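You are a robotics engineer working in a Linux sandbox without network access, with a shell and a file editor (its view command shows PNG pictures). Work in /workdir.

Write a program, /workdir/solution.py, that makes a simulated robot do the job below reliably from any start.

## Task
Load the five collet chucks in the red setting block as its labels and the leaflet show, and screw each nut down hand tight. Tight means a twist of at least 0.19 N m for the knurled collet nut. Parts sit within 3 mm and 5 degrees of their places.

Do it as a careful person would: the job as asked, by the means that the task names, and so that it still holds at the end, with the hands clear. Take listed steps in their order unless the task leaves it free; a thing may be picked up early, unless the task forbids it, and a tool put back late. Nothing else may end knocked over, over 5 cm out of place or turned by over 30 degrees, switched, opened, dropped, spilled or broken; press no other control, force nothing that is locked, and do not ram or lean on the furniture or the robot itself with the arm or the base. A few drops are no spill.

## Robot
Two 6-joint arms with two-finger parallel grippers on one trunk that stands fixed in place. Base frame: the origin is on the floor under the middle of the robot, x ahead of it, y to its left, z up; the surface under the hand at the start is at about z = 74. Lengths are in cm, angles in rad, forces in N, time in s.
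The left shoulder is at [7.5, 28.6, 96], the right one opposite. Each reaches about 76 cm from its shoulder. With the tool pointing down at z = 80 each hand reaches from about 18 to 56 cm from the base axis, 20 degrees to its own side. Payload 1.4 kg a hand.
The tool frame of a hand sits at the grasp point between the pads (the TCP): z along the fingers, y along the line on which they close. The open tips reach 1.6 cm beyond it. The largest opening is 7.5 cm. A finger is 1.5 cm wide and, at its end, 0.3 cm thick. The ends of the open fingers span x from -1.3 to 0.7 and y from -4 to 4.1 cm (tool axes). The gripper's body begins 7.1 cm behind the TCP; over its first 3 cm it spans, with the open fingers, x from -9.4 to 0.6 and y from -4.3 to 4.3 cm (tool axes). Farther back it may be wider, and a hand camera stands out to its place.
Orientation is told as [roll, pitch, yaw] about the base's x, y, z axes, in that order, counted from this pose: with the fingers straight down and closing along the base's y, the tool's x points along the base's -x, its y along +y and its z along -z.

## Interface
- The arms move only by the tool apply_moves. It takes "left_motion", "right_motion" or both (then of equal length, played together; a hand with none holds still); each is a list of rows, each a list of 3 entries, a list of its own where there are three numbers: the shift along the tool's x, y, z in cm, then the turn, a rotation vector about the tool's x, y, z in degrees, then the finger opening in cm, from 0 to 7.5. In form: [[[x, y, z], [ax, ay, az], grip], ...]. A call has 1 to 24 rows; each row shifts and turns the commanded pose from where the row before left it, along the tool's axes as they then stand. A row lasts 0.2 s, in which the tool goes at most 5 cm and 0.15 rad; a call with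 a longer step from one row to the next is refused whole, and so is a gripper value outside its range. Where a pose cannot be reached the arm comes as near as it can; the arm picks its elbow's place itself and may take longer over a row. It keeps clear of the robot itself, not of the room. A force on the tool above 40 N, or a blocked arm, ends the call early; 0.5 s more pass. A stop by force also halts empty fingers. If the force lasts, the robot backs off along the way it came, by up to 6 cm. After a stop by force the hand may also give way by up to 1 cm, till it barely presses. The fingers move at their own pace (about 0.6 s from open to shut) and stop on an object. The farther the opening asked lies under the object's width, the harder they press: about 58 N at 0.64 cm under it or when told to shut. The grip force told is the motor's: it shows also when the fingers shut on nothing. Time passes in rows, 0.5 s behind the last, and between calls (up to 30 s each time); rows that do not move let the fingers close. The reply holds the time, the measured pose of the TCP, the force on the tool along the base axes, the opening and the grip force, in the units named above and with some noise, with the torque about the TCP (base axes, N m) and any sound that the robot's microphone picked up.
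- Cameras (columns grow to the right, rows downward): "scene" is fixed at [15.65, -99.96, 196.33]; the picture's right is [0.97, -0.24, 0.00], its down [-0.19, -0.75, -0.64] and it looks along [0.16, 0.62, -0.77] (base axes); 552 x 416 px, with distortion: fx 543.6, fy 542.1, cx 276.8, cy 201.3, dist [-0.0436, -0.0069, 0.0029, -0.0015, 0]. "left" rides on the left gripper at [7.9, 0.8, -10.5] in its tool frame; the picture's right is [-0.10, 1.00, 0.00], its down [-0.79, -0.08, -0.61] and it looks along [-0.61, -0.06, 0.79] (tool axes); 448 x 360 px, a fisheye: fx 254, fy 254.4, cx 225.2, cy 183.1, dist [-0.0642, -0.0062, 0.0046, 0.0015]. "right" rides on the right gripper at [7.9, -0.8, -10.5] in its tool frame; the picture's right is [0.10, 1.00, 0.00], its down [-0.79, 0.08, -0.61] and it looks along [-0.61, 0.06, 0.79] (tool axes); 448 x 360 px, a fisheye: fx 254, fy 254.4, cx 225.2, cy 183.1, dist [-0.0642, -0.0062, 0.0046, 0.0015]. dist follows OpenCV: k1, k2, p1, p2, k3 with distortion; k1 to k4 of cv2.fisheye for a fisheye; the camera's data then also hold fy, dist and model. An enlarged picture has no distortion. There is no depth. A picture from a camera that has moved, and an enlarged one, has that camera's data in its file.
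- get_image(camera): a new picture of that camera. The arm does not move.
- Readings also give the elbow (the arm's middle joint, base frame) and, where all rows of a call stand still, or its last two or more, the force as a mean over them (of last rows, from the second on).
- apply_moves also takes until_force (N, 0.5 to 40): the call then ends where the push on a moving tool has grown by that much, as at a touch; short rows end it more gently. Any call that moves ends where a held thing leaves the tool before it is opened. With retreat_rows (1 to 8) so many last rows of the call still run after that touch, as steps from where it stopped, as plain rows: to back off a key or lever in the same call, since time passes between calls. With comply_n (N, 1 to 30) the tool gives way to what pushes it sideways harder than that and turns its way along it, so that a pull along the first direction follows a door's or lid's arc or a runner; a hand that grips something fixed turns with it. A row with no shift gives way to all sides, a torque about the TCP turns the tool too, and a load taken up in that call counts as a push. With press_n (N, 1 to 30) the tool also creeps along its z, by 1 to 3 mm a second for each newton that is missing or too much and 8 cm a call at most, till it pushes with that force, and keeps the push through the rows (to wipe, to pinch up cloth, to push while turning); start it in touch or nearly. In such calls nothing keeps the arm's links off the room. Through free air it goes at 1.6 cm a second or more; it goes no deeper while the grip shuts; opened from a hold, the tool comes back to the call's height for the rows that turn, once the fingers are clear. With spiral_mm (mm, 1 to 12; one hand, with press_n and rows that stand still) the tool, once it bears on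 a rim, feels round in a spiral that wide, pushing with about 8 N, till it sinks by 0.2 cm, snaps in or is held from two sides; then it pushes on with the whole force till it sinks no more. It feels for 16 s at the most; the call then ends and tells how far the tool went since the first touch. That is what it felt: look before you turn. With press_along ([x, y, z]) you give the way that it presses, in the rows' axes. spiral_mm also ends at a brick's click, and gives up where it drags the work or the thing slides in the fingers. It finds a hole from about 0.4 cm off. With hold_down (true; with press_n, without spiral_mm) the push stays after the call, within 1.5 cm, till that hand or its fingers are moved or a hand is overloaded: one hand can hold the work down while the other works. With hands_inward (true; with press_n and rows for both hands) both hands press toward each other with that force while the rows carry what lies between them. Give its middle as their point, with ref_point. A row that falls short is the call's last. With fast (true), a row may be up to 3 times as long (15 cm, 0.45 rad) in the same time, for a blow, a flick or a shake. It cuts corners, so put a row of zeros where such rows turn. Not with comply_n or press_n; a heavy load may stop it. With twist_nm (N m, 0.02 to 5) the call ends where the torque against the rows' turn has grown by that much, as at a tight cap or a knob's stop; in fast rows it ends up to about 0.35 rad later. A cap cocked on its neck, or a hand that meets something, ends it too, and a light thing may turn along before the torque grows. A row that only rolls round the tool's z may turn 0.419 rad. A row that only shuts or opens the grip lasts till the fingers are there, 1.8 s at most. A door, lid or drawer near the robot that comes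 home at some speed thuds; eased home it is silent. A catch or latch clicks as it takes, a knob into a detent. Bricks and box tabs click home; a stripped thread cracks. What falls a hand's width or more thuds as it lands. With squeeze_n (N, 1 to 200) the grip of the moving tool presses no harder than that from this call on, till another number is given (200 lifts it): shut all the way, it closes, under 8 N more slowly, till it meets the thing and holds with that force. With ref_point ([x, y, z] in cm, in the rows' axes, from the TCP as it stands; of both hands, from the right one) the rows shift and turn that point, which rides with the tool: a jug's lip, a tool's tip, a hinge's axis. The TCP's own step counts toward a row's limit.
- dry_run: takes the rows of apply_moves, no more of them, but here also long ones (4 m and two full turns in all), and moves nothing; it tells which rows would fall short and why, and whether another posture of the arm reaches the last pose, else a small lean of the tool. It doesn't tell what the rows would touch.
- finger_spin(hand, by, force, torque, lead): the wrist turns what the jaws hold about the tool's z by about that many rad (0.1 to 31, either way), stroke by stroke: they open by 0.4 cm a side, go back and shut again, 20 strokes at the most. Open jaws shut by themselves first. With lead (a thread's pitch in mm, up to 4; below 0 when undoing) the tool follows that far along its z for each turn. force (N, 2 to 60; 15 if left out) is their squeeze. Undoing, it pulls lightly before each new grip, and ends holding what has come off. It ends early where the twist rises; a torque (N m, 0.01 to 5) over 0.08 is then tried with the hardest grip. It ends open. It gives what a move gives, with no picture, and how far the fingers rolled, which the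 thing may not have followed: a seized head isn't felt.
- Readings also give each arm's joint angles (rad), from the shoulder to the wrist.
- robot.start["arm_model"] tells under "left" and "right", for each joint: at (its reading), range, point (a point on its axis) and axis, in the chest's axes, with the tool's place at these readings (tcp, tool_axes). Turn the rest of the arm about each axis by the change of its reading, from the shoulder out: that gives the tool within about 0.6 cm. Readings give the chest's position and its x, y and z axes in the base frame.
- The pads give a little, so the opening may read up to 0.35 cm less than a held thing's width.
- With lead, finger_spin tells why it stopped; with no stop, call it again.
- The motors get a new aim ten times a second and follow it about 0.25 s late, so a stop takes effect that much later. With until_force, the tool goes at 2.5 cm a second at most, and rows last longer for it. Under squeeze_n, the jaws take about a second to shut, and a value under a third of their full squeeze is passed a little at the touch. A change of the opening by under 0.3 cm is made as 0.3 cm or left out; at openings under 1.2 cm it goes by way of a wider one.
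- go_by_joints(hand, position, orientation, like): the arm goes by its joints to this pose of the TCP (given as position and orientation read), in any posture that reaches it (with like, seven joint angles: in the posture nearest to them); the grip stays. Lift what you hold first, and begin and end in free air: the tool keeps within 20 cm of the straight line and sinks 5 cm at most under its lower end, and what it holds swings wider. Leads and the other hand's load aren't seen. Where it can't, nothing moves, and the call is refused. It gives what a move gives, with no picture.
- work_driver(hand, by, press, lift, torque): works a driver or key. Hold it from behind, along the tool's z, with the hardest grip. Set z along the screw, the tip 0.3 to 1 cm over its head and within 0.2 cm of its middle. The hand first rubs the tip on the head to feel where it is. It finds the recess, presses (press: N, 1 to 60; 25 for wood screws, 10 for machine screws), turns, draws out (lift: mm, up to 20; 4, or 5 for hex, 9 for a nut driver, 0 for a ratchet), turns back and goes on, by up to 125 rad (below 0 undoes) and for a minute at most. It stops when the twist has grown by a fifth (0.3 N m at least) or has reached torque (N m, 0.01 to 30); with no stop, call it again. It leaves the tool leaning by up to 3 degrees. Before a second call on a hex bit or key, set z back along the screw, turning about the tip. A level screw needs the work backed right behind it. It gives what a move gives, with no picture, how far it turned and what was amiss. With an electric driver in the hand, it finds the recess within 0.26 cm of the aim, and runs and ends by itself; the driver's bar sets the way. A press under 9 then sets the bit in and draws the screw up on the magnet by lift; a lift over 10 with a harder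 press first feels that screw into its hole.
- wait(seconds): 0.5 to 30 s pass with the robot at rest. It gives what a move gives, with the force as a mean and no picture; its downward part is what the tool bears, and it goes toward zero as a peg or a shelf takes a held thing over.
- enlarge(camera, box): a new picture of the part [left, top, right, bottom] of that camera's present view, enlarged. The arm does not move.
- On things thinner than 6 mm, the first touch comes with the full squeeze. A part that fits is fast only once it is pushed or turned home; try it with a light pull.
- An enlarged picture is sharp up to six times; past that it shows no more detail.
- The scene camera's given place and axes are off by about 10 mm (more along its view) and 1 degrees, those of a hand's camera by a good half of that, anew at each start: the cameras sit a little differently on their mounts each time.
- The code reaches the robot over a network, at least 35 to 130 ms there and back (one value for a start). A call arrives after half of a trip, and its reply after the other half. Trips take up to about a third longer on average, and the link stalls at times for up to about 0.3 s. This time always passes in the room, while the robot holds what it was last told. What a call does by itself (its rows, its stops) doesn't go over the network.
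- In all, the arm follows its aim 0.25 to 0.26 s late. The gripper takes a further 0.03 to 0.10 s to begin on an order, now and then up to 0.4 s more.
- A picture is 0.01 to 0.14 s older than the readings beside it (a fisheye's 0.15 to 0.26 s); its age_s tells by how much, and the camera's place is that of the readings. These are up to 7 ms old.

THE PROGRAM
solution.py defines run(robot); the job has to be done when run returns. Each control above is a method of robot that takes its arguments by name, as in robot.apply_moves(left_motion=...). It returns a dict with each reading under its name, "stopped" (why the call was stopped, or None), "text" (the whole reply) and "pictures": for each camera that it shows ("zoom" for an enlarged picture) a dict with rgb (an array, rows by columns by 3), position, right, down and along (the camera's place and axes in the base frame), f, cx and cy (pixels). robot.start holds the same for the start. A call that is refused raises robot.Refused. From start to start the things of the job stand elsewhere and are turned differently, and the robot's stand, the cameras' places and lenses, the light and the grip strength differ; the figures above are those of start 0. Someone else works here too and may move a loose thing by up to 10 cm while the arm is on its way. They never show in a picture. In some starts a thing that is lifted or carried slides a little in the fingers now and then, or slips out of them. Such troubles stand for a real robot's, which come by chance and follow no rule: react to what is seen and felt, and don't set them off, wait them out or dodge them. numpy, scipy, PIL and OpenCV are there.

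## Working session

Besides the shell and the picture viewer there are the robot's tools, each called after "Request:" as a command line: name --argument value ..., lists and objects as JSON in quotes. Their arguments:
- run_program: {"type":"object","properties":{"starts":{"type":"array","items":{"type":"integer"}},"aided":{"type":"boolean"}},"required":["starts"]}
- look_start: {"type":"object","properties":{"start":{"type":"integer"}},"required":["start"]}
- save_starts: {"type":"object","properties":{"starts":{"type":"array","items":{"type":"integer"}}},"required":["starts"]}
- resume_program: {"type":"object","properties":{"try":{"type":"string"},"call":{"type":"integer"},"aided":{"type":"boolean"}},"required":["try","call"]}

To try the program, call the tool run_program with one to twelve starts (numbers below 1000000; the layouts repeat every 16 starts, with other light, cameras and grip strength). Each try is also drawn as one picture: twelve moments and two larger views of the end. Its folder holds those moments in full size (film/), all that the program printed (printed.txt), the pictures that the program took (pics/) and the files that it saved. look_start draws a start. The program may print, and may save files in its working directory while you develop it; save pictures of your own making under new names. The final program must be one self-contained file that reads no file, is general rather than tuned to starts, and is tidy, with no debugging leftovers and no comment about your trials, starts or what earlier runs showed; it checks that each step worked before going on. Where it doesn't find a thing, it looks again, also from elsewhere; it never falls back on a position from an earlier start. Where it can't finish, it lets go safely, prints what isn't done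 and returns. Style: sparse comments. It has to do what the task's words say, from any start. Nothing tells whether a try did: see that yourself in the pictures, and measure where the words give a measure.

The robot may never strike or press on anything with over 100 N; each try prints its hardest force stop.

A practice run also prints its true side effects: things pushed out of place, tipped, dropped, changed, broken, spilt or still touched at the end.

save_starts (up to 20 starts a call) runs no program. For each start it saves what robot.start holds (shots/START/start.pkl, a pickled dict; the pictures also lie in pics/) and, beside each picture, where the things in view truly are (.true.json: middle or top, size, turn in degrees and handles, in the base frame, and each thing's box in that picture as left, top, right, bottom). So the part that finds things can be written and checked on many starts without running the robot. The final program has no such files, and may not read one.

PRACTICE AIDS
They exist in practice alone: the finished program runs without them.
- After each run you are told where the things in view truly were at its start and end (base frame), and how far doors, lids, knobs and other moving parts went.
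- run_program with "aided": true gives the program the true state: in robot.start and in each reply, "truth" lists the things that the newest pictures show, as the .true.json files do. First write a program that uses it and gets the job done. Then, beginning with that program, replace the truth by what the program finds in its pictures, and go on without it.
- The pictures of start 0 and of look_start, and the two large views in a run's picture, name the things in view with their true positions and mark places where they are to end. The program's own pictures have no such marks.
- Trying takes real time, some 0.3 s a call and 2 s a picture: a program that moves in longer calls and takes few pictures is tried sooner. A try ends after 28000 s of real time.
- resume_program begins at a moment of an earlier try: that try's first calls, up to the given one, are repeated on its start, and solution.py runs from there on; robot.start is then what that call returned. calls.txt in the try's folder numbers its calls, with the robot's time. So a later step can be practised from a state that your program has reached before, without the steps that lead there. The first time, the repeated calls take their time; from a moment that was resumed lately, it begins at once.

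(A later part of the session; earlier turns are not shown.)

```bash
cd /workdir/dev; cat src/00_head.py src/10_arm.py src/20_view.py src/22_shape.py src/24_parts.py
```

```text
"""Loads five collet chucks in the setting block: chucks, collets, cutters, then nuts. Units: cm, rad, N."""
import copy
import functools
import itertools
from collections import Counter
from dataclasses import dataclass

import cv2
import numpy as np
import scipy.sparse as sparse
from scipy import ndimage
from scipy.optimize import linear_sum_assignment
from scipy.sparse.csgraph import dijkstra
from scipy.spatial import ConvexHull
from scipy.spatial.transform import Rotation

cv2.setNumThreads(1)
X, Y, Z = np.eye(3)
DOWN = np.diag([-1.0, 1.0, -1.0])


class Trouble(Exception):
    """A step did not work out."""


# ---------------------------------------------------------------- geometry

def norm(v):
    return np.sqrt(np.einsum("...i,...i", v, v))


def unit(v):
    v = np.asarray(v, float)
    return v / (norm(v)[..., None] + 1e-12)


def skew(v):
    v = np.asarray(v, float)
    k = np.zeros(v.shape[:-1] + (3, 3))
    k[..., 0, 1], k[..., 0, 2], k[..., 1, 2] = -v[..., 2], v[..., 1], -v[..., 0]
    return k - np.swapaxes(k, -1, -2)


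def turn(v):
    v = np.asarray(v, float)
    a = norm(v)[..., None, None]
    k = skew(unit(v))
    return np.eye(3) + np.sin(a) * k + (1 - np.cos(a)) * (k @ k)


def about(axis, angle):
    return turn(np.multiply.outer(angle, axis))


def turn_vector(rot):
    return Rotation.from_matrix(rot).as_rotvec()


def turn_between(a, b):
    c = np.cross(a, b)
    return turn(unit(c) * np.arctan2(norm(c), np.dot(a, b)))


def frame(rot=np.eye(3), pos=(0, 0, 0)):
    rot, pos = np.asarray(rot, float), np.asarray(pos, float)
    m = np.zeros(np.broadcast_shapes(rot.shape[:-2], pos.shape[:-1]) + (4, 4))
    m[..., :3, :3], m[..., :3, 3], m[..., 3, 3] = rot, pos, 1
    return m


def inverse(m):
    rot = np.swapaxes(m[..., :3, :3], -1, -2)
    return frame(rot, -(rot @ m[..., :3, 3:])[..., 0])


def carry(m, points):
    return np.asarray(points, float) @ np.swapaxes(m[..., :3, :3], -1, -2) + m[..., None, :3, 3]


def shifted(m, by):
    return frame(m[..., :3, :3], m[..., :3, 3] + by)


def swung(m, rot, centre):
    return frame(rot, centre - rot @ centre) @ m


def nudge(v):
    return frame(turn(v[3:]), v[:3])


def gap(a, b):
    off = inverse(a) @ b
    return np.r_[off[:3, 3], turn_vector(off[:3, :3])]


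def blend(a, b, steps):
    t = np.linspace(0, 1, steps + 1)[1:, None]
    rot = a[:3, :3] @ turn(t * turn_vector(a[:3, :3].T @ b[:3, :3]))
    return frame(rot, a[:3, 3] + t * (b[:3, 3] - a[:3, 3]))


def wrap(angle, period=2 * np.pi):
    return (angle + period / 2) % period - period / 2


def heading(v):
    return np.arctan2(v[..., 1], v[..., 0])


# ---------------------------------------------------------------- arm model

UPPER, FORE, WRIST, BEND = 26.4, 25.214, 7.407, 0.2405
TIP = np.array([4.4, 0.0, 16.62])
LOW = np.array([-2.5, -1.53, BEND + 0.2, -1.535, -1.535, -2.059])
HIGH = np.array([2.5, 2.05, 3.05, 1.535, 1.535, 2.059])
PLAY = np.radians([0.125, 0, 0, 0, 0.055, 0.027])
SAG = np.radians([0, 0.053, 0.045, 0.62, 1.15, 0])
YIELD = np.radians([0.9, 0.85, 1.03, 6.3, 6.9, 7.4])
LEAN = nudge(np.array([0, 0, 0.2, 0, -0.013, 0]))
MASSES = (1.25, 0.85, 0.45, 0.35, 0.5)


class Arm:
    """Kinematics of one arm, and what has been learnt about the errors of its readings."""

    def __init__(self, name, start):
        self.name, self.side = name, 1 if name == "left" else -1
        self.given_root = frame(pos=(6.0, 30.0 * self.side, 96.0))
        self.root = self.given_root @ LEAN
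        self.offsets, self.play, self.sag = np.zeros(6), np.zeros(6), SAG.copy()
        self.read = self.pose_in(start)
        self.given_mount = inverse(self.read) @ camera_pose(start["pictures"][name])
        self.mount = self.given_mount.copy()
        self.joints = self.joints_read(self.read)
        self.width, self.grip = start[name + "_width"], 7.5
        self.load, self.hold = None, frame()
        self.weight, self.lever = 0.0, np.zeros(3)
        self.aim = self.joints

    def pose_in(self, reply):
        rot = Rotation.from_euler("xyz", reply[self.name + "_orientation"]).as_matrix()
        return frame(rot @ DOWN, reply[self.name + "_position"])

    def chain(self, q):
        """Points on the six joints, their axes and the tool's pose."""
        q0, q1, q2, q3, q4, q5 = np.moveaxis(q, -1, 0)
        yaw = self.root[:3, :3] @ about(Z, q0)
        out, side, up = np.moveaxis(yaw, -1, 0)

        def link(pitch):
            return np.sin(pitch)[..., None] * out + np.cos(pitch)[..., None] * up

        p1 = self.root[:3, 3] + 2 * out
        p2 = p1 + UPPER * link(q1)
        p3 = p2 + FORE * link(q1 + q2 - BEND)
        p4 = p3 + WRIST * link(q1 + q2 + q3)
        wrist = yaw @ about(Y, q1 + q2 + q3)
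        rot = wrist @ about(X, -q4) @ about(Z, q5)
        points = np.stack([p1 - 2 * out, p1, p2, p3, p4, p4], -2)
        axes = np.stack([up, side, side, side, -wrist[..., 0], rot[..., 2]], -2)
        return points, axes, frame(rot, p4 + rot @ TIP)

    def forward(self, q):
        return self.chain(q)[2]

    def inverse(self, pose):
        """Joint angles for a pose, and their least distance from a limit (below 0: out of reach)."""
        pose = inverse(self.root) @ pose
        rot = pose[..., :3, :3]
        w = pose[..., :3, 3] - rot @ TIP
        q0 = heading(w)
        m = about(Z, -q0) @ rot
        q4 = np.arcsin(np.clip(m[..., 1, 2], -1, 1))
        pitch = np.arctan2(m[..., 0, 2], m[..., 2, 2]) % (2 * np.pi)
        r = norm(w[..., :2]) - 2 - WRIST * np.sin(pitch)
        z = w[..., 2] - WRIST * np.cos(pitch)
        c = (r * r + z * z - UPPER ** 2 - FORE ** 2) / (2 * UPPER * FORE)
        elbow = np.arccos(np.clip(c, -1, 1))
        q1 = np.arctan2(r, z) - np.arctan2(FORE * np.sin(elbow), UPPER + FORE * np.cos(elbow))
        q = np.stack([q0, q1, elbow + BEND, pitch - q1 - elbow - BEND, q4, np.arctan2(m[..., 1, 0], m[..., 1, 1])], -1)
        return q, self.room(q)

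    def joints_read(self, pose):
        return self.inverse(self.root @ inverse(self.given_root) @ pose)[0]

    def room(self, q):
        q = q - self.offsets
        return np.minimum(q - LOW, HIGH - q).min(-1)

    def torques(self, q):
        p, axes, tool = self.chain(q)
        centres = [(p[..., k, :] + p[..., k + 1, :]) / 2 for k in (1, 2, 3)]
        centres += [p[..., 4, :] + d * tool[..., :3, 2] for d in (3, 8)]
        total = np.zeros(np.shape(q))
        for k, (centre, mass) in enumerate(zip(centres, MASSES)):
            moment = (np.cross(centre[..., None, :] - p, -0.0981 * mass * Z) * axes).sum(-1)
            total[..., :k + 2] += moment[..., :k + 2]
        return total

    def leverage(self, q):
        """Joint torques for each newton that hangs from the point lever of the tool."""
        p, axes, tool = self.chain(q)
        return (np.cross(carry(tool, [self.lever]) - p, -0.01 * Z) * axes).sum(-1)

    def bias(self, q):
        return self.offsets + self.sag * (self.torques(q) + (self.weight and self.weight * self.leverage(q)))

    def follow(self, q):
        self.play = np.clip(self.play - (q - self.joints), -PLAY, PLAY)
        self.joints = q

    def true_joints(self, q=None, play=None):
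        q, play = (self.joints, self.play) if q is None else (q, play)
        return q + self.bias(q) + play

    @property
    def tool(self):
        return self.forward(self.true_joints())

    def camera(self, q=None, play=None):
        return self.forward(self.true_joints(q, play)) @ self.mount

    def commands(self, q, weight, fresh):
        """Commands that take the soft joints through these true angles, and the readings that go with them.

        The weight borne changes to this one on the way. With fresh, what the last command was off by fades out.
        """
        t = np.linspace(0, 1, len(q))[:, None]
        borne = self.leverage(q) * (self.weight + t * (weight - self.weight))
        readings = q - self.offsets - self.sag * (self.torques(q) + borne) - self.play
        aims = readings - YIELD * borne
        return aims + (self.aim - aims[0]) * (1 - fresh * t), readings

    def assume_free(self):
        self.aim = self.joints - YIELD * self.weight * self.leverage(self.joints)


# ---------------------------------------------------------------- pictures

def camera_pose(picture):
    u, _, vt = np.linalg.svd(np.array([picture["right"], picture["down"], picture["along"]], float).T)
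    return frame(u @ vt, picture["position"])


class View:
    """An enlarged picture of a hand's camera, with the best known pose of that camera."""

    def __init__(self, picture, arm):
        self.rgb, self.f = np.ascontiguousarray(picture["rgb"]), float(picture["f"])
        self.centre = np.array([picture["cx"], picture["cy"]], float) - 0.5
        self.size = np.array(self.rgb.shape[1::-1])
        self.arm, self.width = arm, arm.width
        self.joints = arm.joints_read(camera_pose(picture) @ inverse(arm.given_mount))
        self.play = arm.play.copy()
        self.pose = arm.camera(self.joints, self.play)
        self.fingers = finger_things(arm.tool, arm.width)

    @property
    def eye(self):
        return self.pose[:3, 3]

    @property
    def tool(self):
        return self.pose @ inverse(self.arm.mount)

    def project(self, points):
        c = (points - self.eye) @ self.pose[:3, :3]
        return c[..., :2] / np.maximum(c[..., 2:], 0.5) * self.f + self.centre

    def inside(self, uv, border=2):
        return ((uv >= border) & (uv <= self.size - 1 - border)).all(-1)

    def own_rays(self, uv):
        d = (np.asarray(uv, float) - self.centre) / self.f
        return unit(np.concatenate([d, np.ones(d.shape[:-1] + (1,))], -1))

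    def rays(self, uv):
        return self.own_rays(uv) @ self.pose[:3, :3].T


def sample(image, uv):
    flat = np.ascontiguousarray(uv, np.float32).reshape(-1, 2)
    rows = np.resize(flat, (len(flat) // 1024 + 1, 1024, 2))
    out = cv2.remap(image, rows, None, cv2.INTER_LINEAR, borderMode=cv2.BORDER_REPLICATE)
    return out.reshape(-1, *image.shape[2:])[:len(flat)].reshape(uv.shape[:-1] + image.shape[2:])


def fisheye_pixels(lens, rays):
    r = norm(rays[..., :2]) + 1e-9
    a = np.arctan2(r, rays[..., 2])
    bent = a * (1 + sum(k * a ** (2 * i + 2) for i, k in enumerate(lens["dist"])))
    return rays[..., :2] * (bent / r)[..., None] * [lens["f"], lens["fy"]] + [lens["cx"], lens["cy"]]


# ---------------------------------------------------------------- shapes

CUBE = np.array(list(itertools.product((-1, 1), repeat=3)))


def box_distance(p, box):
    x, y, z = np.moveaxis(abs(p - box[:3]) - box[3:], -1, 0)
    return np.sqrt(np.maximum(x, 0) ** 2 + np.maximum(y, 0) ** 2 + np.maximum(z, 0) ** 2) + np.minimum(np.maximum(np.maximum(x, y), z), 0)


def span(x, y, z):
    ends = np.array([(-a, a) if np.isscalar(a) else a for a in (x, y, z)], float)
    return np.r_[ends.mean(1), np.ptp(ends, axis=1) / 2]


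def loop(corners):
    return list(zip(corners, corners[1:] + corners[:1]))


def rectangle(x, y, z, middle=(0, 0), trim=0.0):
    sides = np.array(loop([(middle[0] + i * x, middle[1] + j * y, z) for i, j in ((1, 1), (-1, 1), (-1, -1), (1, -1))]))
    inward = trim * unit(sides[:, 1] - sides[:, 0])
    return list(sides + np.stack([inward, -inward], 1))


class Shape:
    """A solid made of an outline of (z, r) turned about z, and boxes; rims (z, r, x, y) and lines show as edges."""
    CELL, PAD = 0.04, 4.0

    def __init__(self, outline=(), boxes=(), rims=(), lines=(), flanks=None):
        self.outline, self.boxes = np.array(outline, float).reshape(-1, 2), list(boxes)
        self.rims = np.array([(tuple(rim) + (0, 0))[:4] for rim in rims], float).reshape(-1, 4)
        self.lines = np.array(lines, float).reshape(-1, 2, 3)
        pairs = np.stack([self.outline[:-1], self.outline[1:]], 1)
        self.flanks = pairs[pairs[:, 1, 0] - pairs[:, 0, 0] > 0.3] if flanks is None else np.array(flanks, float)
        hull = list(self.boxes)
        if len(self.outline):
            self.length, self.radius = self.outline.max(0)
            hull.append(span(self.radius, self.radius, (0, self.length)))
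            cells = np.zeros((int((self.radius + self.PAD) / self.CELL), int((self.length + 2 * self.PAD) / self.CELL)), np.uint8)
            corners = np.vstack([self.outline, self.outline[[-1, 0]] * [1, 0]]) + [self.PAD, 0]
            cv2.fillPoly(cells, [np.int32(np.round(corners / self.CELL))], 1)
            self.table = self.CELL * (ndimage.distance_transform_edt(1 - cells) - ndimage.distance_transform_edt(cells) + cells)
        hull = np.array(hull)
        self.hull = span(*np.stack([(hull[:, :3] - hull[:, 3:]).min(0), (hull[:, :3] + hull[:, 3:]).max(0)], 1))

    def distance(self, p):
        d = [box_distance(p, box) for box in self.boxes]
        if len(self.outline):
            at = np.stack([norm(p[..., :2]), p[..., 2] + self.PAD], -1) / self.CELL
            cell = np.clip(np.rint(at), 0, np.array(self.table.shape) - 1).astype(int)
            d.append(self.table[cell[..., 0], cell[..., 1]] + self.CELL * np.maximum(norm(at - cell) - 1, 0))
        return np.min(d, axis=0)

    def edges(self, eye, spacing):
        """Points on the edges that an eye at this place sees, and the edges' directions there."""
        lines, points, ways = list(self.lines), [], []
        for (z0, r0), (z1, r1) in self.flanks:
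            cosine = (r0 + (r1 - r0) / (z1 - z0) * (eye[2] - z0)) / (norm(eye[:2]) + 1e-9)
            for side in (-1, 1) if abs(cosine) < 0.8 else ():
                out = about(Z, heading(eye) + side * np.arccos(cosine))[:, 0]
                lines.append((r0 * out + z0 * Z, r1 * out + z1 * Z))
        for a, b in lines:
            count = int(norm(b - a) / spacing) + 1
            points.append(a + (np.arange(count)[:, None] + 0.5) / count * (b - a))
            ways.append(np.tile(unit(b - a), (count, 1)))
        for z, r, x, y in self.rims:
            rot = about(Z, np.linspace(0, 2 * np.pi, int(2 * np.pi * r / spacing) + 4, endpoint=False))
            points.append(rot[..., 0] * r + [x, y, z])
            ways.append(rot[..., 1])
        points, ways = np.vstack(points), np.vstack(ways)
        sight = unit(eye - points)
        steps = np.array([0.0, 0.12, 0.25, 0.45, 0.7, 1.1, 1.6, 2.3, 3.2, 4.5, 6.0])
        depth = self.distance(points[:, None] + steps[:, None] * sight[:, None])
        seen = (depth[:, 0] < 0.12) & (depth[:, 1:].min(1) > np.minimum(depth[:, 0], 0) - 0.03)
        seen &= norm(np.cross(ways, sight)) > 0.3
        return points[seen], ways[seen]


@dataclass(eq=False)
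class Thing:
    kind: str
    shape: Shape
    pose: np.ndarray
    size: int = 0
    rating: float = 0.0
    origin: np.ndarray = None

    @property
    def axis(self):
        return self.pose[:3, 2]

    @property
    def middle(self):
        return self.point(*self.shape.hull[:3])

    @property
    def corners(self):
        hull = self.shape.hull
        return carry(self.pose, hull[:3] + hull[3:] * CUBE)

    @property
    def bounds(self):
        middle, half = self.middle, abs(self.pose[:3, :3]) @ self.shape.hull[3:]
        return middle - half, middle + half

    @property
    def foot(self):
        return self.pose[:3, 3]

    @property
    def upright(self):
        return self.axis[2] > 0.9

    def point(self, x, y, z):
        return self.pose[:3, :3] @ [x, y, z] + self.pose[:3, 3]

    def at(self, pose):
        return Thing(self.kind, self.shape, pose, self.size)

    def distance(self, points):
        return self.shape.distance((points - self.pose[:3, 3]) @ self.pose[:3, :3])

    def edges(self, eye, spacing):
        points, ways = self.shape.edges((eye - self.pose[:3, 3]) @ self.pose[:3, :3], spacing)
        return carry(self.pose, points), ways @ self.pose[:3, :3].T


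def hidden(points, eye, blockers):
    """Which points an eye cannot see for the things in between."""
    out = np.zeros(len(points), bool)
    for thing in blockers:
        start, end = carry(inverse(thing.pose), points), carry(inverse(thing.pose), [eye])
        hull, run = thing.shape.hull, end - start + 1e-9
        cross = (np.stack([hull[:3] - hull[3:], hull[:3] + hull[3:]])[:, None] - start) / run
        near, far = np.maximum(cross.min(0).max(1), 0.15 / norm(run)), np.minimum(cross.max(0).min(1), 1)
        todo = np.nonzero(~out & (near < far))[0]
        for _ in range(14):
            if not len(todo):
                break
            room = thing.shape.distance(start[todo] + near[todo, None] * run[todo])
            out[todo[room < 0.02]] = True
            near[todo] += np.maximum(room, 0.12) / norm(run[todo])
            todo = todo[(room >= 0.02) & (near[todo] < far[todo])]
    return out


# ---------------------------------------------------------------- the things of the job

BENCH = 74.0
SIZES = (6, 8, 9, 10, 12)
COLOURS = {6: "red", 8: "yellow", 9: "green", 10: "blue", 12: "white"}
SIGNS = list(itertools.product((-1, 1), repeat=2))

CHUCK = Shape(
    [(0, 0.3), (0.2, 0.55), (0.55, 0.55), (0.7, 0.35), (1.85, 0.35), (1.85, 0.82), (2.25, 0.82), (2.25, 0.89), (7.1, 1.6),
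     (7.1, 2.3), (7.9, 2.3), (8.13, 1.9), (8.4, 1.9), (8.62, 2.3), (9.1, 2.3), (9.1, 1.33), (11.3, 1.33), (11.3, 1.38),
     (12.4, 1.38), (12.53, 1.25), (12.53, 1.1), (12.42, 1.0), (9.8, 1.0)],
    rims=[(0.1, 0.45), (1.85, 0.82), (2.25, 0.89), (7.1, 1.6), (7.12, 2.3), (9.04, 2.3), (10.3, 1.33), (12.42, 1.0), (12.42, 1.38)])
NUT = Shape([(0, 1.75), (1.98, 1.75), (2.22, 1.54), (2.22, 0.82), (1.85, 0.82), (1.85, 1.42), (0, 1.42), (0, 1.75)],
            rims=[(0.05, 1.75), (0, 1.42), (1.98, 1.75), (2.22, 1.54), (2.22, 0.82)])


def collet_shape(bore):
    return Shape([(0, 0.8), (0.2, 0.975), (3.35, 0.975), (3.35, 0.77), (3.66, 0.77), (3.66, bore + 0.08), (3.57, bore), (0, bore), (0, 0.8)],
                 rims=[(0, bore), (0, 0.8), (0.2, 0.975), (2.41, 0.975), (3.27, 0.975), (3.35, 0.77), (3.65, 0.77), (3.57, bore)])


def cutter_shape(radius, shank, length, point):
    return Shape([(0, radius - 0.06), (0.06, radius), (shank, radius), (length - point, radius), (length, 0.01)],
                 rims=[(0.04, radius), (shank, radius), (length - point / 2, radius * (0.5 if point else 0.85))],
                 flanks=[((0.1, radius), (shank, radius)), ((shank, radius * 0.93), (length - point, radius * 0.93))])


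COLLETS = {size: collet_shape(size / 20 + 0.025) for size in SIZES}
CUTTERS = {6: cutter_shape(0.3, 4.1, 9.3, 0.2), 8: cutter_shape(0.4, 4.4, 7.2, 0), 9: cutter_shape(0.45, 6.5, 10.5, 0),
           10: cutter_shape(0.5, 5.0, 8.0, 0.5), 12: cutter_shape(0.6, 4.7, 8.3, 0)}

POCKETS = [(0, y) for y in (12.8, 6.4, 0, -6.4, -12.8)]
KEYS = [(s * 2.35, y) for _, y in POCKETS for s in (-1, 1)]
BLOCK = Shape(
    boxes=[span(3.2, 16.5, (3.65, 7.65)), span(2.9, 16.4, (0.8, 3.65)), span(4, 19.4, (0, 0.8))]
    + [span(0.6, 0.75, (7.65, 8.5)) + [x, y, 0, 0, 0, 0] for x, y in KEYS]
    + [span(0.6, 0.6, (0.8, 1.4)) + [s * 2.4, t * 18.2, 0, 0, 0, 0] for s, t in SIGNS],
    rims=[(7.65, 1.62, x, y) for x, y in POCKETS],
    lines=rectangle(3.2, 16.5, 7.62, trim=0.4) + rectangle(4, 19.4, 0.8, trim=0.2) + [((-3.2, -16, 7.4), (-3.2, 16, 7.4))]
    + [line for key in KEYS for line in rectangle(0.6, 0.65, 8.5, key, 0.1)])
RACK_HOLES = [(-3.5, -7), (-3.5, 0), (-3.5, 7), (3.5, -3.5), (3.5, 3.5)]
RACK = Shape(boxes=[span(7, 10.8, (0, 7.8))], rims=[(7.8, 1.65, x, y) for x, y in RACK_HOLES], lines=rectangle(7, 10.8, 7.8, trim=0.4))
STAND_HOLES = [(0, y) for y in (8, 4, 0, -4, -8)]
STAND = Shape(boxes=[span(2, 10, (0, 2.6))], lines=rectangle(2, 10, 2.6, trim=0.4) + rectangle(2, 10, 0.1, trim=0.4))
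PEGS = [(0, y) for y in (9.2, 4.6, 0, -4.6, -9.2)]
STRIP = Shape(boxes=[span(2.2, 11.5, (0, 0.8))] + [span(0.2, 0.2, (0.8, 2.1)) + [x, y, 0, 0, 0, 0] for x, y in PEGS],
              lines=rectangle(2.2, 11.5, 0.8, trim=0.3))
LEAFLET = Shape(boxes=[span((0, 3), 23, (-1, 32))])
FIXTURES = {"block": BLOCK, "rack": RACK, "stand": STAND, "strip": STRIP}
KINDS = ("chuck", "collet", "cutter", "nut")


def new_part(kind, size, pose):
    shape = {"chuck": CHUCK, "nut": NUT}.get(kind) or {"collet": COLLETS, "cutter": CUTTERS}[kind][size]
    return Thing(kind, shape, pose, size)
```

```bash
cd /workdir/dev; cat src/26_hand.py src/30_calib.py src/35_fit.py
```

```text
# ---------------------------------------------------------------- the robot's own shape

FINGER_ROWS = [(1.45, -0.5, 0.3), (0.8, -1.0, 0.48), (0, -1.75, 0.65), (-1, -2.7, 0.9), (-2, -3.6, 1.25),
               (-3, -4.4, 1.65), (-4.1, -5.8, 2.1), (-5.7, -9.2, 2.4)]
FINGER_BALLS = np.array([(x, t / 2, z, t / 2 + 0.05 * (1.45 - z)) for z, back, t in FINGER_ROWS
                         for x in np.linspace(back + t / 2, 0.65 - t / 2, int((0.65 - back - t) / max(0.6, t)) + 2)])
HAND_BALLS = np.array([(x, y, -8.4, 2.0) for x in np.linspace(-8.3, -0.5, 4) for y in (-3.2, -1.1, 1.1, 3.2)]
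                      + [(-4.4, 0, z, 3.7) for z in (-11.5, -14.5, -17.5)]
                      + [(x, 0, -12.6, 1.3) for x in (0.5, 2.5, 4.5, 6.5)] + [(8.5, y, -12, 2.1) for y in (-0.7, 0.7)])
FINGERS = {side: Shape(boxes=[span((back - 0.4, 0.75), sorted((-0.05 * side, (t + 0.15) * side)), (z - 0.3 - t / 2, z + 0.1 + t / 3))
                              for z, back, t in FINGER_ROWS] + [span((-9.4, 0.6), sorted((-4 * side, 2.5 * side)), (-9.5, -6.3))])
           for side in (-1, 1)}
HAND = Shape(boxes=[span((-9.4, 0.6), 4.4, (-9.5, -7.1)), span((-7.3, -1.5), 2.9, (-20, -9.5)),
                    span((7, 10), 2, (-13.5, -10.3)), span((-2, 8), 0.6, (-13.2, -12))])
LINKS = [Shape(boxes=[span(x, 3.4, (-3.4, length + 3.4))]) for x, length in ((3.4, UPPER), ((-8, 3.4), FORE), ((-10.5, 3.4), WRIST))]
TRUNK = Thing("trunk", Shape(boxes=[span((-8, 16.2), 44.3, (79.8, 86)), span((-12, -1), 5, (86, 190))]
                             + [span((1, 11), (y - 5, y + 5), (86, 100)) for y in (-30, 30)]), frame())


def hand_balls(width):
    """Balls (x, y, z, r) that make up a hand, in the tool's frame."""
    one = FINGER_BALLS + [0, width / 2, 0, 0]
    return np.vstack([one, one * [1, -1, 1, 1], HAND_BALLS])


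def part_balls(part, hold):
    """Balls that make up a part, which has this pose in the tool's frame."""
    z, r = part.shape.outline.T
    heights = np.linspace(0.5, part.shape.length - 0.5, int(part.shape.length / 0.8) + 1)
    return np.c_[carry(hold, np.outer(heights, Z)), [r[abs(z - h) < abs(z - h).min() + 0.9].max() for h in heights]]


def arm_balls(arm, q, balls):
    """Middles and radii of the balls of a whole arm, with these riding on its tool."""
    p, axes, tool = arm.chain(q)
    _, shoulder, elbow, wrist, hand, _ = np.moveaxis(p, -2, 0)
    tube = (turn(axes[..., 2, :] * BEND) @ unit(wrist - elbow)[..., None])[..., 0]
    links = [elbow + t * (shoulder - elbow) for t in (0, 0.15, 0.3)] + [wrist - d * tube for d in range(0, 25, 4)]
    links += [hand + t * (wrist - hand) + d * axes[..., 4, :] for t in (0, 0.6) for d in (0, 4, 7.5)]
    return np.concatenate([carry(tool, balls[:, :3]), np.stack(links, -2)], -2), np.r_[balls[:, 3], np.full(len(links), 4.4)]


def finger_things(tool, width):
    return [Thing("finger", FINGERS[side], tool @ frame(pos=side * width / 2 * Y)) for side in (-1, 1)]


def arm_things(arm, q=None):
    """An arm as things that are in the way of the other one."""
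    p, axes, tool = arm.chain(arm.true_joints() if q is None else q)
    ways, side = unit(np.diff(p[1:5], axis=0)), axes[1]
    links = [Thing("link", shape, frame(np.stack([np.cross(side, way), side, way], 1), at)) for shape, at, way in zip(LINKS, p[1:], ways)]
    return finger_things(tool, arm.width) + [Thing("hand", HAND, tool)] + links


def clearance(points, radii, things, most, floor=BENCH):
    """The least gap, up to some most, between each set of balls and the bench or these things."""
    flat, radii = points.reshape(-1, 3), np.broadcast_to(radii, points.shape[:-1]).ravel()
    if not len(flat):
        return np.zeros(points.shape[:-2])
    room, reach = np.minimum(flat[:, 2] - radii - floor, most), radii + most
    low, high = np.ascontiguousarray(flat.T) - reach, np.ascontiguousarray(flat.T) + reach
    first, last = low.min(1), high.max(1)
    for thing in things:
        a, b = thing.bounds
        if (a < last).all() and (b > first).all():
            near = np.nonzero((low[2] < b[2]) & (high[1] > a[1]) & (low[1] < b[1]) & (high[0] > a[0]) & (low[0] < b[0]))[0]
            near = near[box_distance((flat[near] - thing.pose[:3, 3]) @ thing.pose[:3, :3], thing.shape.hull) < radii[near] + np.maximum(room[near], 0)]
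            if len(near):
                room[near] = np.minimum(room[near], thing.distance(flat[near]) - radii[near])
    return room.reshape(points.shape[:-1]).min(-1)


# ---------------------------------------------------------------- calibration

FACINGS = (np.array([[0.0, -1, 0], [-1, 0, 0], [0, 0, -1]]).T,
           np.array([[0.0, -1, 0], [-0.42, 0, -0.907], [0.907, 0, -0.42]]).T)
FINGERTIP = np.array([0.62, 0.14, 1.55])
ARM_SPREAD = np.r_[np.radians([0.5, 0.6, 0.6, 2.3, 1.6, 2.5]), [0.55] * 3, np.radians([0.6] * 3),
                   np.radians([0.02, 0.02, 0.08, 0.35]), [1.0, 0.3, 0.3], np.radians([0.35, 0.5, 0.01])]
VIEW_SPREAD = np.r_[[0.025] * 3, [0.001] * 3]


def brightest(views):
    """A picture in which only what rides with the camera stays dark."""
    return np.sort([v.rgb.max(-1) for v in views], axis=0)[-2:].mean(0).astype(np.float32)


def fingertips(views):
    """Pixels of the two open fingers' ends."""
    bright, view, tips = brightest(views), views[0], []
    for side in (-1, 1):
        likely = view.project(carry(view.tool, [(FINGERTIP + 3.75 * Y) * [1, side, 1]])[0])
        grid = likely + np.stack(np.meshgrid(np.arange(-45, 45, 0.25), np.arange(-30, 50, 0.25)), -1)
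        patch = sample(bright, grid)
        labels = ndimage.label(patch < (np.percentile(patch[-20:], 5) + np.median(patch[:40])) / 2)[0]
        finger = labels == np.bincount(labels[-1])[1:].argmax() + 1
        top = np.nonzero(finger)[0].min()
        tips.append([grid[:top + 6][finger[:top + 6]][:, 0].mean(), grid[top, 0, 1]] if top else likely)
    return np.array(tips)


def features(view, mask):
    """Upright SIFT features of the picture as seen square on to the bench, and to the leaflet."""
    sift = cv2.SIFT_create(nfeatures=700, contrastThreshold=0.012, enable_precise_upscale=True)
    grey = cv2.cvtColor(view.rgb, cv2.COLOR_RGB2GRAY)
    own = np.array([[view.f, 0, view.centre[0]], [0, view.f, view.centre[1]], [0, 0, 1]])
    out = []
    for facing, f in zip(FACINGS, (190, 215)):
        lens = np.array([[f, 0, 300], [0, f, 300], [0, 0, 1.0]])
        back = own @ view.pose[:3, :3].T @ facing @ np.linalg.inv(lens)
        u, v = np.meshgrid(np.arange(600.0), np.arange(600.0))
        ahead = back[2, 0] * u + back[2, 1] * v + back[2, 2] > 0.2
        flags = cv2.INTER_LINEAR | cv2.WARP_INVERSE_MAP
        seen = ((cv2.warpPerspective(mask, back, (600, 600), flags=flags) > 250) & ahead).astype(np.uint8)
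        left, top, wide, high = cv2.boundingRect(seen)
        rays, codes = np.zeros((0, 3)), np.zeros((0, 128), np.float32)
        if min(wide, high) > 30:
            part = np.s_[top:top + high, left:left + wide]
            flat = cv2.warpPerspective(grey, back, (600, 600), flags=flags, borderMode=cv2.BORDER_REPLICATE)[part]
            flat = cv2.GaussianBlur(flat, (0, 0), 0.5)
            points = {k.pt: cv2.KeyPoint(*k.pt, k.size, 0, k.response, k.octave)
                      for k in sift.detect(flat, seen[part]) if k.size < 9}
            if points:
                points, codes = sift.compute(flat, list(points.values()))
                rays = unit(np.array([(k.pt[0] + left, k.pt[1] + top, 1) for k in points]) @ (np.linalg.inv(own) @ back).T)
                codes = np.sqrt(codes / (codes.sum(1, keepdims=True) + 1e-9))
        out.append((rays, codes))
    return out


def pair_up(a, b, view_a, view_b, slack):
    """Indices of features that look alike and whose rays nearly meet ahead of both cameras."""
    if min(len(a[0]), len(b[0])) < 5:
        return []
    ra, rb = a[0] @ view_a.pose[:3, :3].T, b[0] @ view_b.pose[:3, :3].T
    base = unit(view_b.eye - view_a.eye)
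    likeness = a[1] @ b[1].T
    likeness[abs(unit(np.cross(ra, base)) @ rb.T) > slack] = 0
    likeness[(ra @ base)[:, None] < (rb @ base)[None] - slack] = 0
    rows, best = np.arange(len(ra)), likeness.argmax(1)
    first, mutual = likeness[rows, best], likeness.argmax(0)[best] == rows
    likeness[rows, best] = 0
    good = mutual & (first > 0.89) & (1 - first < 0.6 * (1 - np.maximum(likeness.max(1), 0.8)))
    return list(zip(rows[good], best[good]))


def find_tracks(views, found, slack):
    """Rows of (track, view) and the rays that go with them."""
    parent = {}

    def root(node):
        while parent.setdefault(node, node) != node:
            node = parent[node]
        return node

    for (i, j), k in itertools.product(itertools.combinations(range(len(views)), 2), range(len(FACINGS))):
        pairs = pair_up(found[i][k], found[j][k], views[i], views[j], slack)
        for a, b in pairs if len(pairs) > 3 else ():
            parent[root((i, k, a))] = root((j, k, b))
    groups = {}
    for node in list(parent):
        groups.setdefault(root(node), []).append(node)
    groups = [g for g in groups.values() if len({n[0] for n in g}) == len(g)]
    index = np.array([(t, n[0]) for t, g in enumerate(groups) for n in g]).reshape(-1, 2)
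    return index[:, 0], index[:, 1], np.array([found[i][k][0][a] for g in groups for i, k, a in g])


def across(rays):
    first = unit(np.cross(rays, Y))
    return np.stack([first, np.cross(rays, first)], -2)


def camera_rates(view):
    """How the camera moves, in its own axes, with each unknown of its arm."""
    arm = view.arm
    points, axes, _ = arm.chain(arm.true_joints(view.joints, view.play))
    rot = view.pose[:3, :3]
    joints = np.vstack([(np.cross(axes, view.eye - points) @ rot).T, (axes @ rot).T])
    root = np.kron(np.eye(2), rot.T)
    root[:3, 3:] = -rot.T @ skew(view.eye - arm.root[:3, 3])
    return np.hstack([joints, np.eye(6), (joints * arm.torques(view.joints))[:, 1:5], root])


def adjust(views, arms, tracks, tips, scales, heights=()):
    """Bundle adjustment over the arms' joint offsets, sag and camera mounts; gives the points that fit."""
    point, shot, rays = tracks
    n, m, size = len(views), point.max() + 1, len(ARM_SPREAD)
    planes, loose = across(rays), np.zeros((n, 6))
    spread = np.r_[np.tile(ARM_SPREAD, 2), np.tile(VIEW_SPREAD, n)]
    for view in views:
        view.pose = view.arm.camera(view.joints, view.play)
    poses = np.array([v.pose for v in views])[shot]
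    world = (poses[:, :3, :3] @ rays[..., None])[..., 0]
    flat = np.eye(3) - world[:, :, None] * world[:, None, :]
    lhs, rhs = np.zeros((m, 3, 3)) + 1e-4 * np.eye(3), np.zeros((m, 3, 1)) + 1e-4 * np.array([[55], [0], [76]])
    np.add.at(lhs, point, flat)
    np.add.at(rhs, point, flat @ poses[:, :3, 3:])
    cloud = np.linalg.solve(lhs, rhs)[..., 0]
    for scale in scales:
        poses = np.array([v.pose for v in views])[shot]
        back = np.swapaxes(poses[:, :3, :3], 1, 2)
        seen = (back @ (cloud[point] - poses[:, :3, 3])[..., None])[..., 0]
        far, way = norm(seen), unit(seen)
        error = (planes @ way[..., None])[..., 0]
        good = (norm(error) < 5 * scale) & (far > 10) & (far < 130) & ((way * rays).sum(1) > 0.5)
        weight = good / np.sqrt(1 + (norm(error) / scale) ** 2) / scale
        rate = planes @ (np.eye(3) - way[:, :, None] * way[:, None, :]) * (weight / far)[:, None, None]
        by_point = rate @ back
        values = np.concatenate([-rate, rate @ skew(seen), by_point], 2)
        columns = np.hstack([6 * shot[:, None] + np.arange(6), 6 * n + 3 * point[:, None] + np.arange(3)])
        jac = sparse.csr_matrix((values.ravel(), np.repeat(columns, 2, 0).ravel(), np.arange(0, values.size + 1, 9)),
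                                shape=(2 * len(point), 6 * n + 3 * m))
        hess, grad = (jac.T @ jac).tocsr(), jac.T @ (error * weight[:, None]).ravel()
        blocks = np.zeros((m, 3, 3)) + 1e-2 * np.eye(3)
        np.add.at(blocks, point, np.swapaxes(by_point, 1, 2) @ by_point)
        for i, z in heights:
            firm = 1 / (0.04 ** 2 + (cloud[i, 2] - z) ** 2 / 4)
            blocks[i, 2, 2] += firm
            grad[6 * n + 3 * i + 2] += firm * (cloud[i, 2] - z)
        soft = sparse.bsr_matrix((np.linalg.inv(blocks), np.arange(m), np.arange(m + 1))).tocsr()
        mixed = hess[:6 * n, 6 * n:]
        chain = np.hstack([np.zeros((6 * n, 2 * size)), np.eye(6 * n)])
        for i, view in enumerate(views):
            chain[6 * i:6 * i + 6, size * arms.index(view.arm):][:, :size] = camera_rates(view)
        lhs = chain.T @ (hess[:6 * n, :6 * n] - mixed @ soft @ mixed.T).toarray() @ chain + np.diag(spread ** -2)
        state = []
        for arm in arms:
            state += [arm.offsets, gap(arm.given_mount, arm.mount), (arm.sag - SAG)[1:5], gap(arm.given_root @ LEAN, arm.root)]
        rhs = chain.T @ (grad[:6 * n] - mixed @ (soft @ grad[6 * n:])) + np.concatenate(state + [loose.ravel()]) / spread ** 2
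        for k, arm in enumerate(arms):
            part = slice(size * k + 6, size * k + 12)
            for side, ray in zip((-1, 1), tips[arm]):
                tip = carry(inverse(arm.mount), [(FINGERTIP + 3.75 * Y) * [1, side, 1]])[0]
                rows = across(ray) @ np.hstack([-np.eye(3), skew(tip)]) / 0.03
                lhs[part, part] += rows.T @ rows
                rhs[part] += rows.T @ (across(ray) @ tip / 0.03)
        step = -np.linalg.solve(lhs, rhs)
        cloud -= (soft @ (grad[6 * n:] + mixed.T @ (chain @ step))).reshape(-1, 3)
        loose += step[2 * size:].reshape(-1, 6)
        for arm, part in zip(arms, step[:2 * size].reshape(2, -1)):
            arm.offsets, arm.mount = arm.offsets + part[:6], arm.mount @ nudge(part[6:12])
            arm.sag[1:5] += part[12:16]
            arm.root = arm.root @ nudge(part[16:])
        for view, extra in zip(views, loose):
            view.pose = view.arm.camera(view.joints, view.play) @ nudge(extra)
    fits = np.bincount(point, good & (norm(error) < 2 * scales[-1]), m) >= 3
    return cloud[fits]


def calibrate(views, arms):
    """Learns the errors of both arms from overlapping pictures; gives the tracks, the fingertips and a cloud of points."""
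    masks, tips = {}, {}
    for arm in arms:
        own = [v for v in views if v.arm is arm]
        bright = brightest(own)
        level = (2 * np.percentile(bright[-100:], 12) + np.median(bright[:200])) / 3
        masks[arm] = cv2.erode(np.uint8(bright > level) * 255, np.ones((11, 11), np.uint8), borderValue=0)
        tips[arm] = own[0].own_rays(fingertips(own))
    found = [features(v, masks[v.arm]) for v in views]
    adjust(views, arms, find_tracks(views, found, 0.16), tips, np.repeat([0.05, 0.025, 0.012, 0.006, 0.003], 3))
    tracks = find_tracks(views, found, 0.012)
    return tracks, tips, adjust(views, arms, tracks, tips, np.repeat([0.004, 0.002, 0.0012], 3))


# ---------------------------------------------------------------- fitting shapes to pictures

def leeway(shift, tilt=0.0, spin=0.0, axes=np.eye(3)):
    """Columns of likely shifts and turns: one standard deviation along and about each of these axes."""
    turns = np.r_[np.broadcast_to(tilt, 2), spin]
    return np.kron(np.eye(2), axes) * np.r_[np.broadcast_to(shift, 3), turns]


def moved(pose, step, centre):
    return shifted(swung(pose, turn(step[3:]), centre), step[:3])


def toned(view, step):
    shrink = max(step, 1.0)
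    image = np.float32(255 * (np.arange(256) / 255) ** 0.6)[view.rgb]
    return cv2.GaussianBlur(image, (0, 0), 0.45 * shrink + 0.25)


class Probes:
    """A thing's edge points in one picture, and how they move with its pose."""

    def __init__(self, thing, view, centre, blockers, count):
        self.view, self.scale = view, view.f / max((centre - view.eye) @ view.pose[:3, 2], 5)
        extent = min(4 * thing.shape.hull[3:].sum(), 900 / self.scale)
        points, ways = thing.edges(view.eye, max(2.5 * extent / count, 2.5 / self.scale))
        keep = view.inside(view.project(points), 4) & ((points - view.eye) @ view.pose[:3, 2] > 3)
        keep[keep] = ~hidden(points[keep], view.eye, [b for b in blockers + view.fingers if b is not thing])
        self.points, self.uv = points[keep], view.project(points[keep])
        self.along = unit(view.project(self.points + 0.01 * ways[keep]) - self.uv)
        self.normal = self.along[:, ::-1] * [-1, 1]
        rate = np.stack([view.project(self.points + 0.01 * a) - self.uv for a in np.eye(3)], -1) / 0.01
        self.rate = np.concatenate([rate, -rate @ skew(self.points - centre)], -1)

    def strength(self, steps, blur):
        """Mean contrast across the edges, for each of many changes of the pose."""
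        image = toned(self.view, blur * self.scale)
        gx, gy = (cv2.Sobel(image, -1, *d) * max(blur * self.scale, 1.5) / 4 for d in ((1, 0), (0, 1)))
        ones = np.ones(3, np.float32)
        tensor = np.dstack([(gx * gx) @ ones, (gx * gy) @ ones, (gy * gy) @ ones])
        xx, xy, yy = np.moveaxis(sample(tensor, self.uv + np.moveaxis(self.rate @ steps.T, -1, 0)), -1, 0)
        nx, ny = np.float32(self.normal.T)
        square = np.maximum(nx * nx * xx + 2 * nx * ny * xy + ny * ny * yy, 0)
        contrast = np.maximum(np.sqrt(square) - 1.5 * np.sqrt(abs(xx + yy - square)), 0)
        return (contrast / (contrast + 14)).sum(1)

    def peaks(self, reach):
        """Offsets (pixels) and weights of the edges found across each point."""
        step = max(reach * self.scale / 12, 0.7)
        half = max(int(reach * self.scale / step), 3) + 2
        grid = (np.arange(-half, half + 1)[:, None, None] * self.normal[:, None, None]
                + np.array([-1.4, 0, 1.4])[:, None] * self.along[:, None, None])
        colour = sample(toned(self.view, step), self.uv[:, None, None] + step * grid).mean(2)
        slope = norm(colour[:, 2:] - colour[:, :-2])
        before, here, after = slope[:, :-2], slope[:, 1:-1], slope[:, 2:]
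        offsets = np.arange(2 - half, half - 1) + np.clip(0.5 * (after - before) / (2 * here - before - after + 1e-6), -1, 1)
        sharp = np.maximum(here - 0.6 * ndimage.uniform_filter1d(slope, 9)[:, 1:-1] - 0.6, 0)
        weights = ((here > before) & (here >= after)) * sharp / (sharp + 5)
        best = np.argsort(-weights, axis=1)[:, :4]
        return step * np.take_along_axis(offsets, best, 1), np.take_along_axis(weights, best, 1), step


def fit(thing, views, free, reach=0.5, slack=0.0, blockers=(), centre=None, count=220):
    """Moves a thing, as far as free allows, until its edges meet those in the pictures.

    With slack, each camera may shift by about that much too. Gives the share of the edges that were met.
    """
    blockers, free = list(blockers), free[:, norm(free.T) > 0]
    local = carry(inverse(thing.pose), [thing.middle if centre is None else centre])[0]
    k = free.shape[1]
    state, met = np.zeros(k + 2 * len(views)), 0.0

    def shift(step):
        state[:] += step
        thing.pose = moved(thing.pose, free @ step[:k], thing.point(*local))
        for view, by in zip(views, step[k:].reshape(-1, 2)):
            view.pose = shifted(view.pose, -slack * view.pose[:3, :2] @ by)

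    def probes():
        return [Probes(thing, view, thing.point(*local), blockers, count) for view in views]

    if reach > 0.35 and k:
        seen = [p for p in probes() if len(p.uv)]
        tries = np.random.default_rng(0).normal(size=(700, k))
        best = np.zeros(k)
        for wide, blur in ((1.0, reach / 5), (0.3, reach / 9)):
            options = best + wide * np.vstack([np.zeros(k), tries[:int(700 * wide)]])
            score = sum(p.strength(options @ free.T, blur) for p in seen) / (sum(len(p.uv) for p in seen) + 1)
            best = options[np.argmax(score - 0.004 * (options ** 2).sum(1))]
        shift(np.r_[best, np.zeros(2 * len(views))])
    for near in [r for r in (0.45, 0.22) if r < 1.5 * reach] + [0.1]:
        rows, found, weights, fine = [], [], [], []
        for i, p in enumerate(probes()):
            if len(p.uv):
                offsets, strong, step = p.peaks(near)
                row = np.zeros((len(p.uv), len(state)))
                row[:, :k] = np.einsum("ni,nij->nj", p.normal, p.rate) @ free / p.scale
                row[:, k + 2 * i:k + 2 * i + 2] = p.normal * slack
                rows.append(row), found.append(offsets / p.scale), weights.append(strong)
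                fine.append(np.full((len(row), 1), max(0.8 * step / p.scale, 0.018)))
        if not rows:
            return 0.0
        rows, found, weights, fine = map(np.vstack, (rows, found, weights, fine))
        step = np.zeros(len(state))
        for wide in near * np.geomspace(0.5, 0.08, 9):
            sigma = np.maximum(wide, fine)
            likely = weights * np.exp(-0.5 * ((found - (rows @ step)[:, None]) / sigma) ** 2)
            share = likely / (likely.sum(1, keepdims=True) + 0.12) / (3 * sigma ** 2)
            step = np.linalg.solve((rows * share.sum(1)[:, None]).T @ rows + np.eye(len(state)),
                                   rows.T @ (share * found).sum(1) - state)
        met = np.minimum(likely.max(1) / 0.35, 1).sum() / max(len(rows), 25)
        shift(step)
    return float(met)
```

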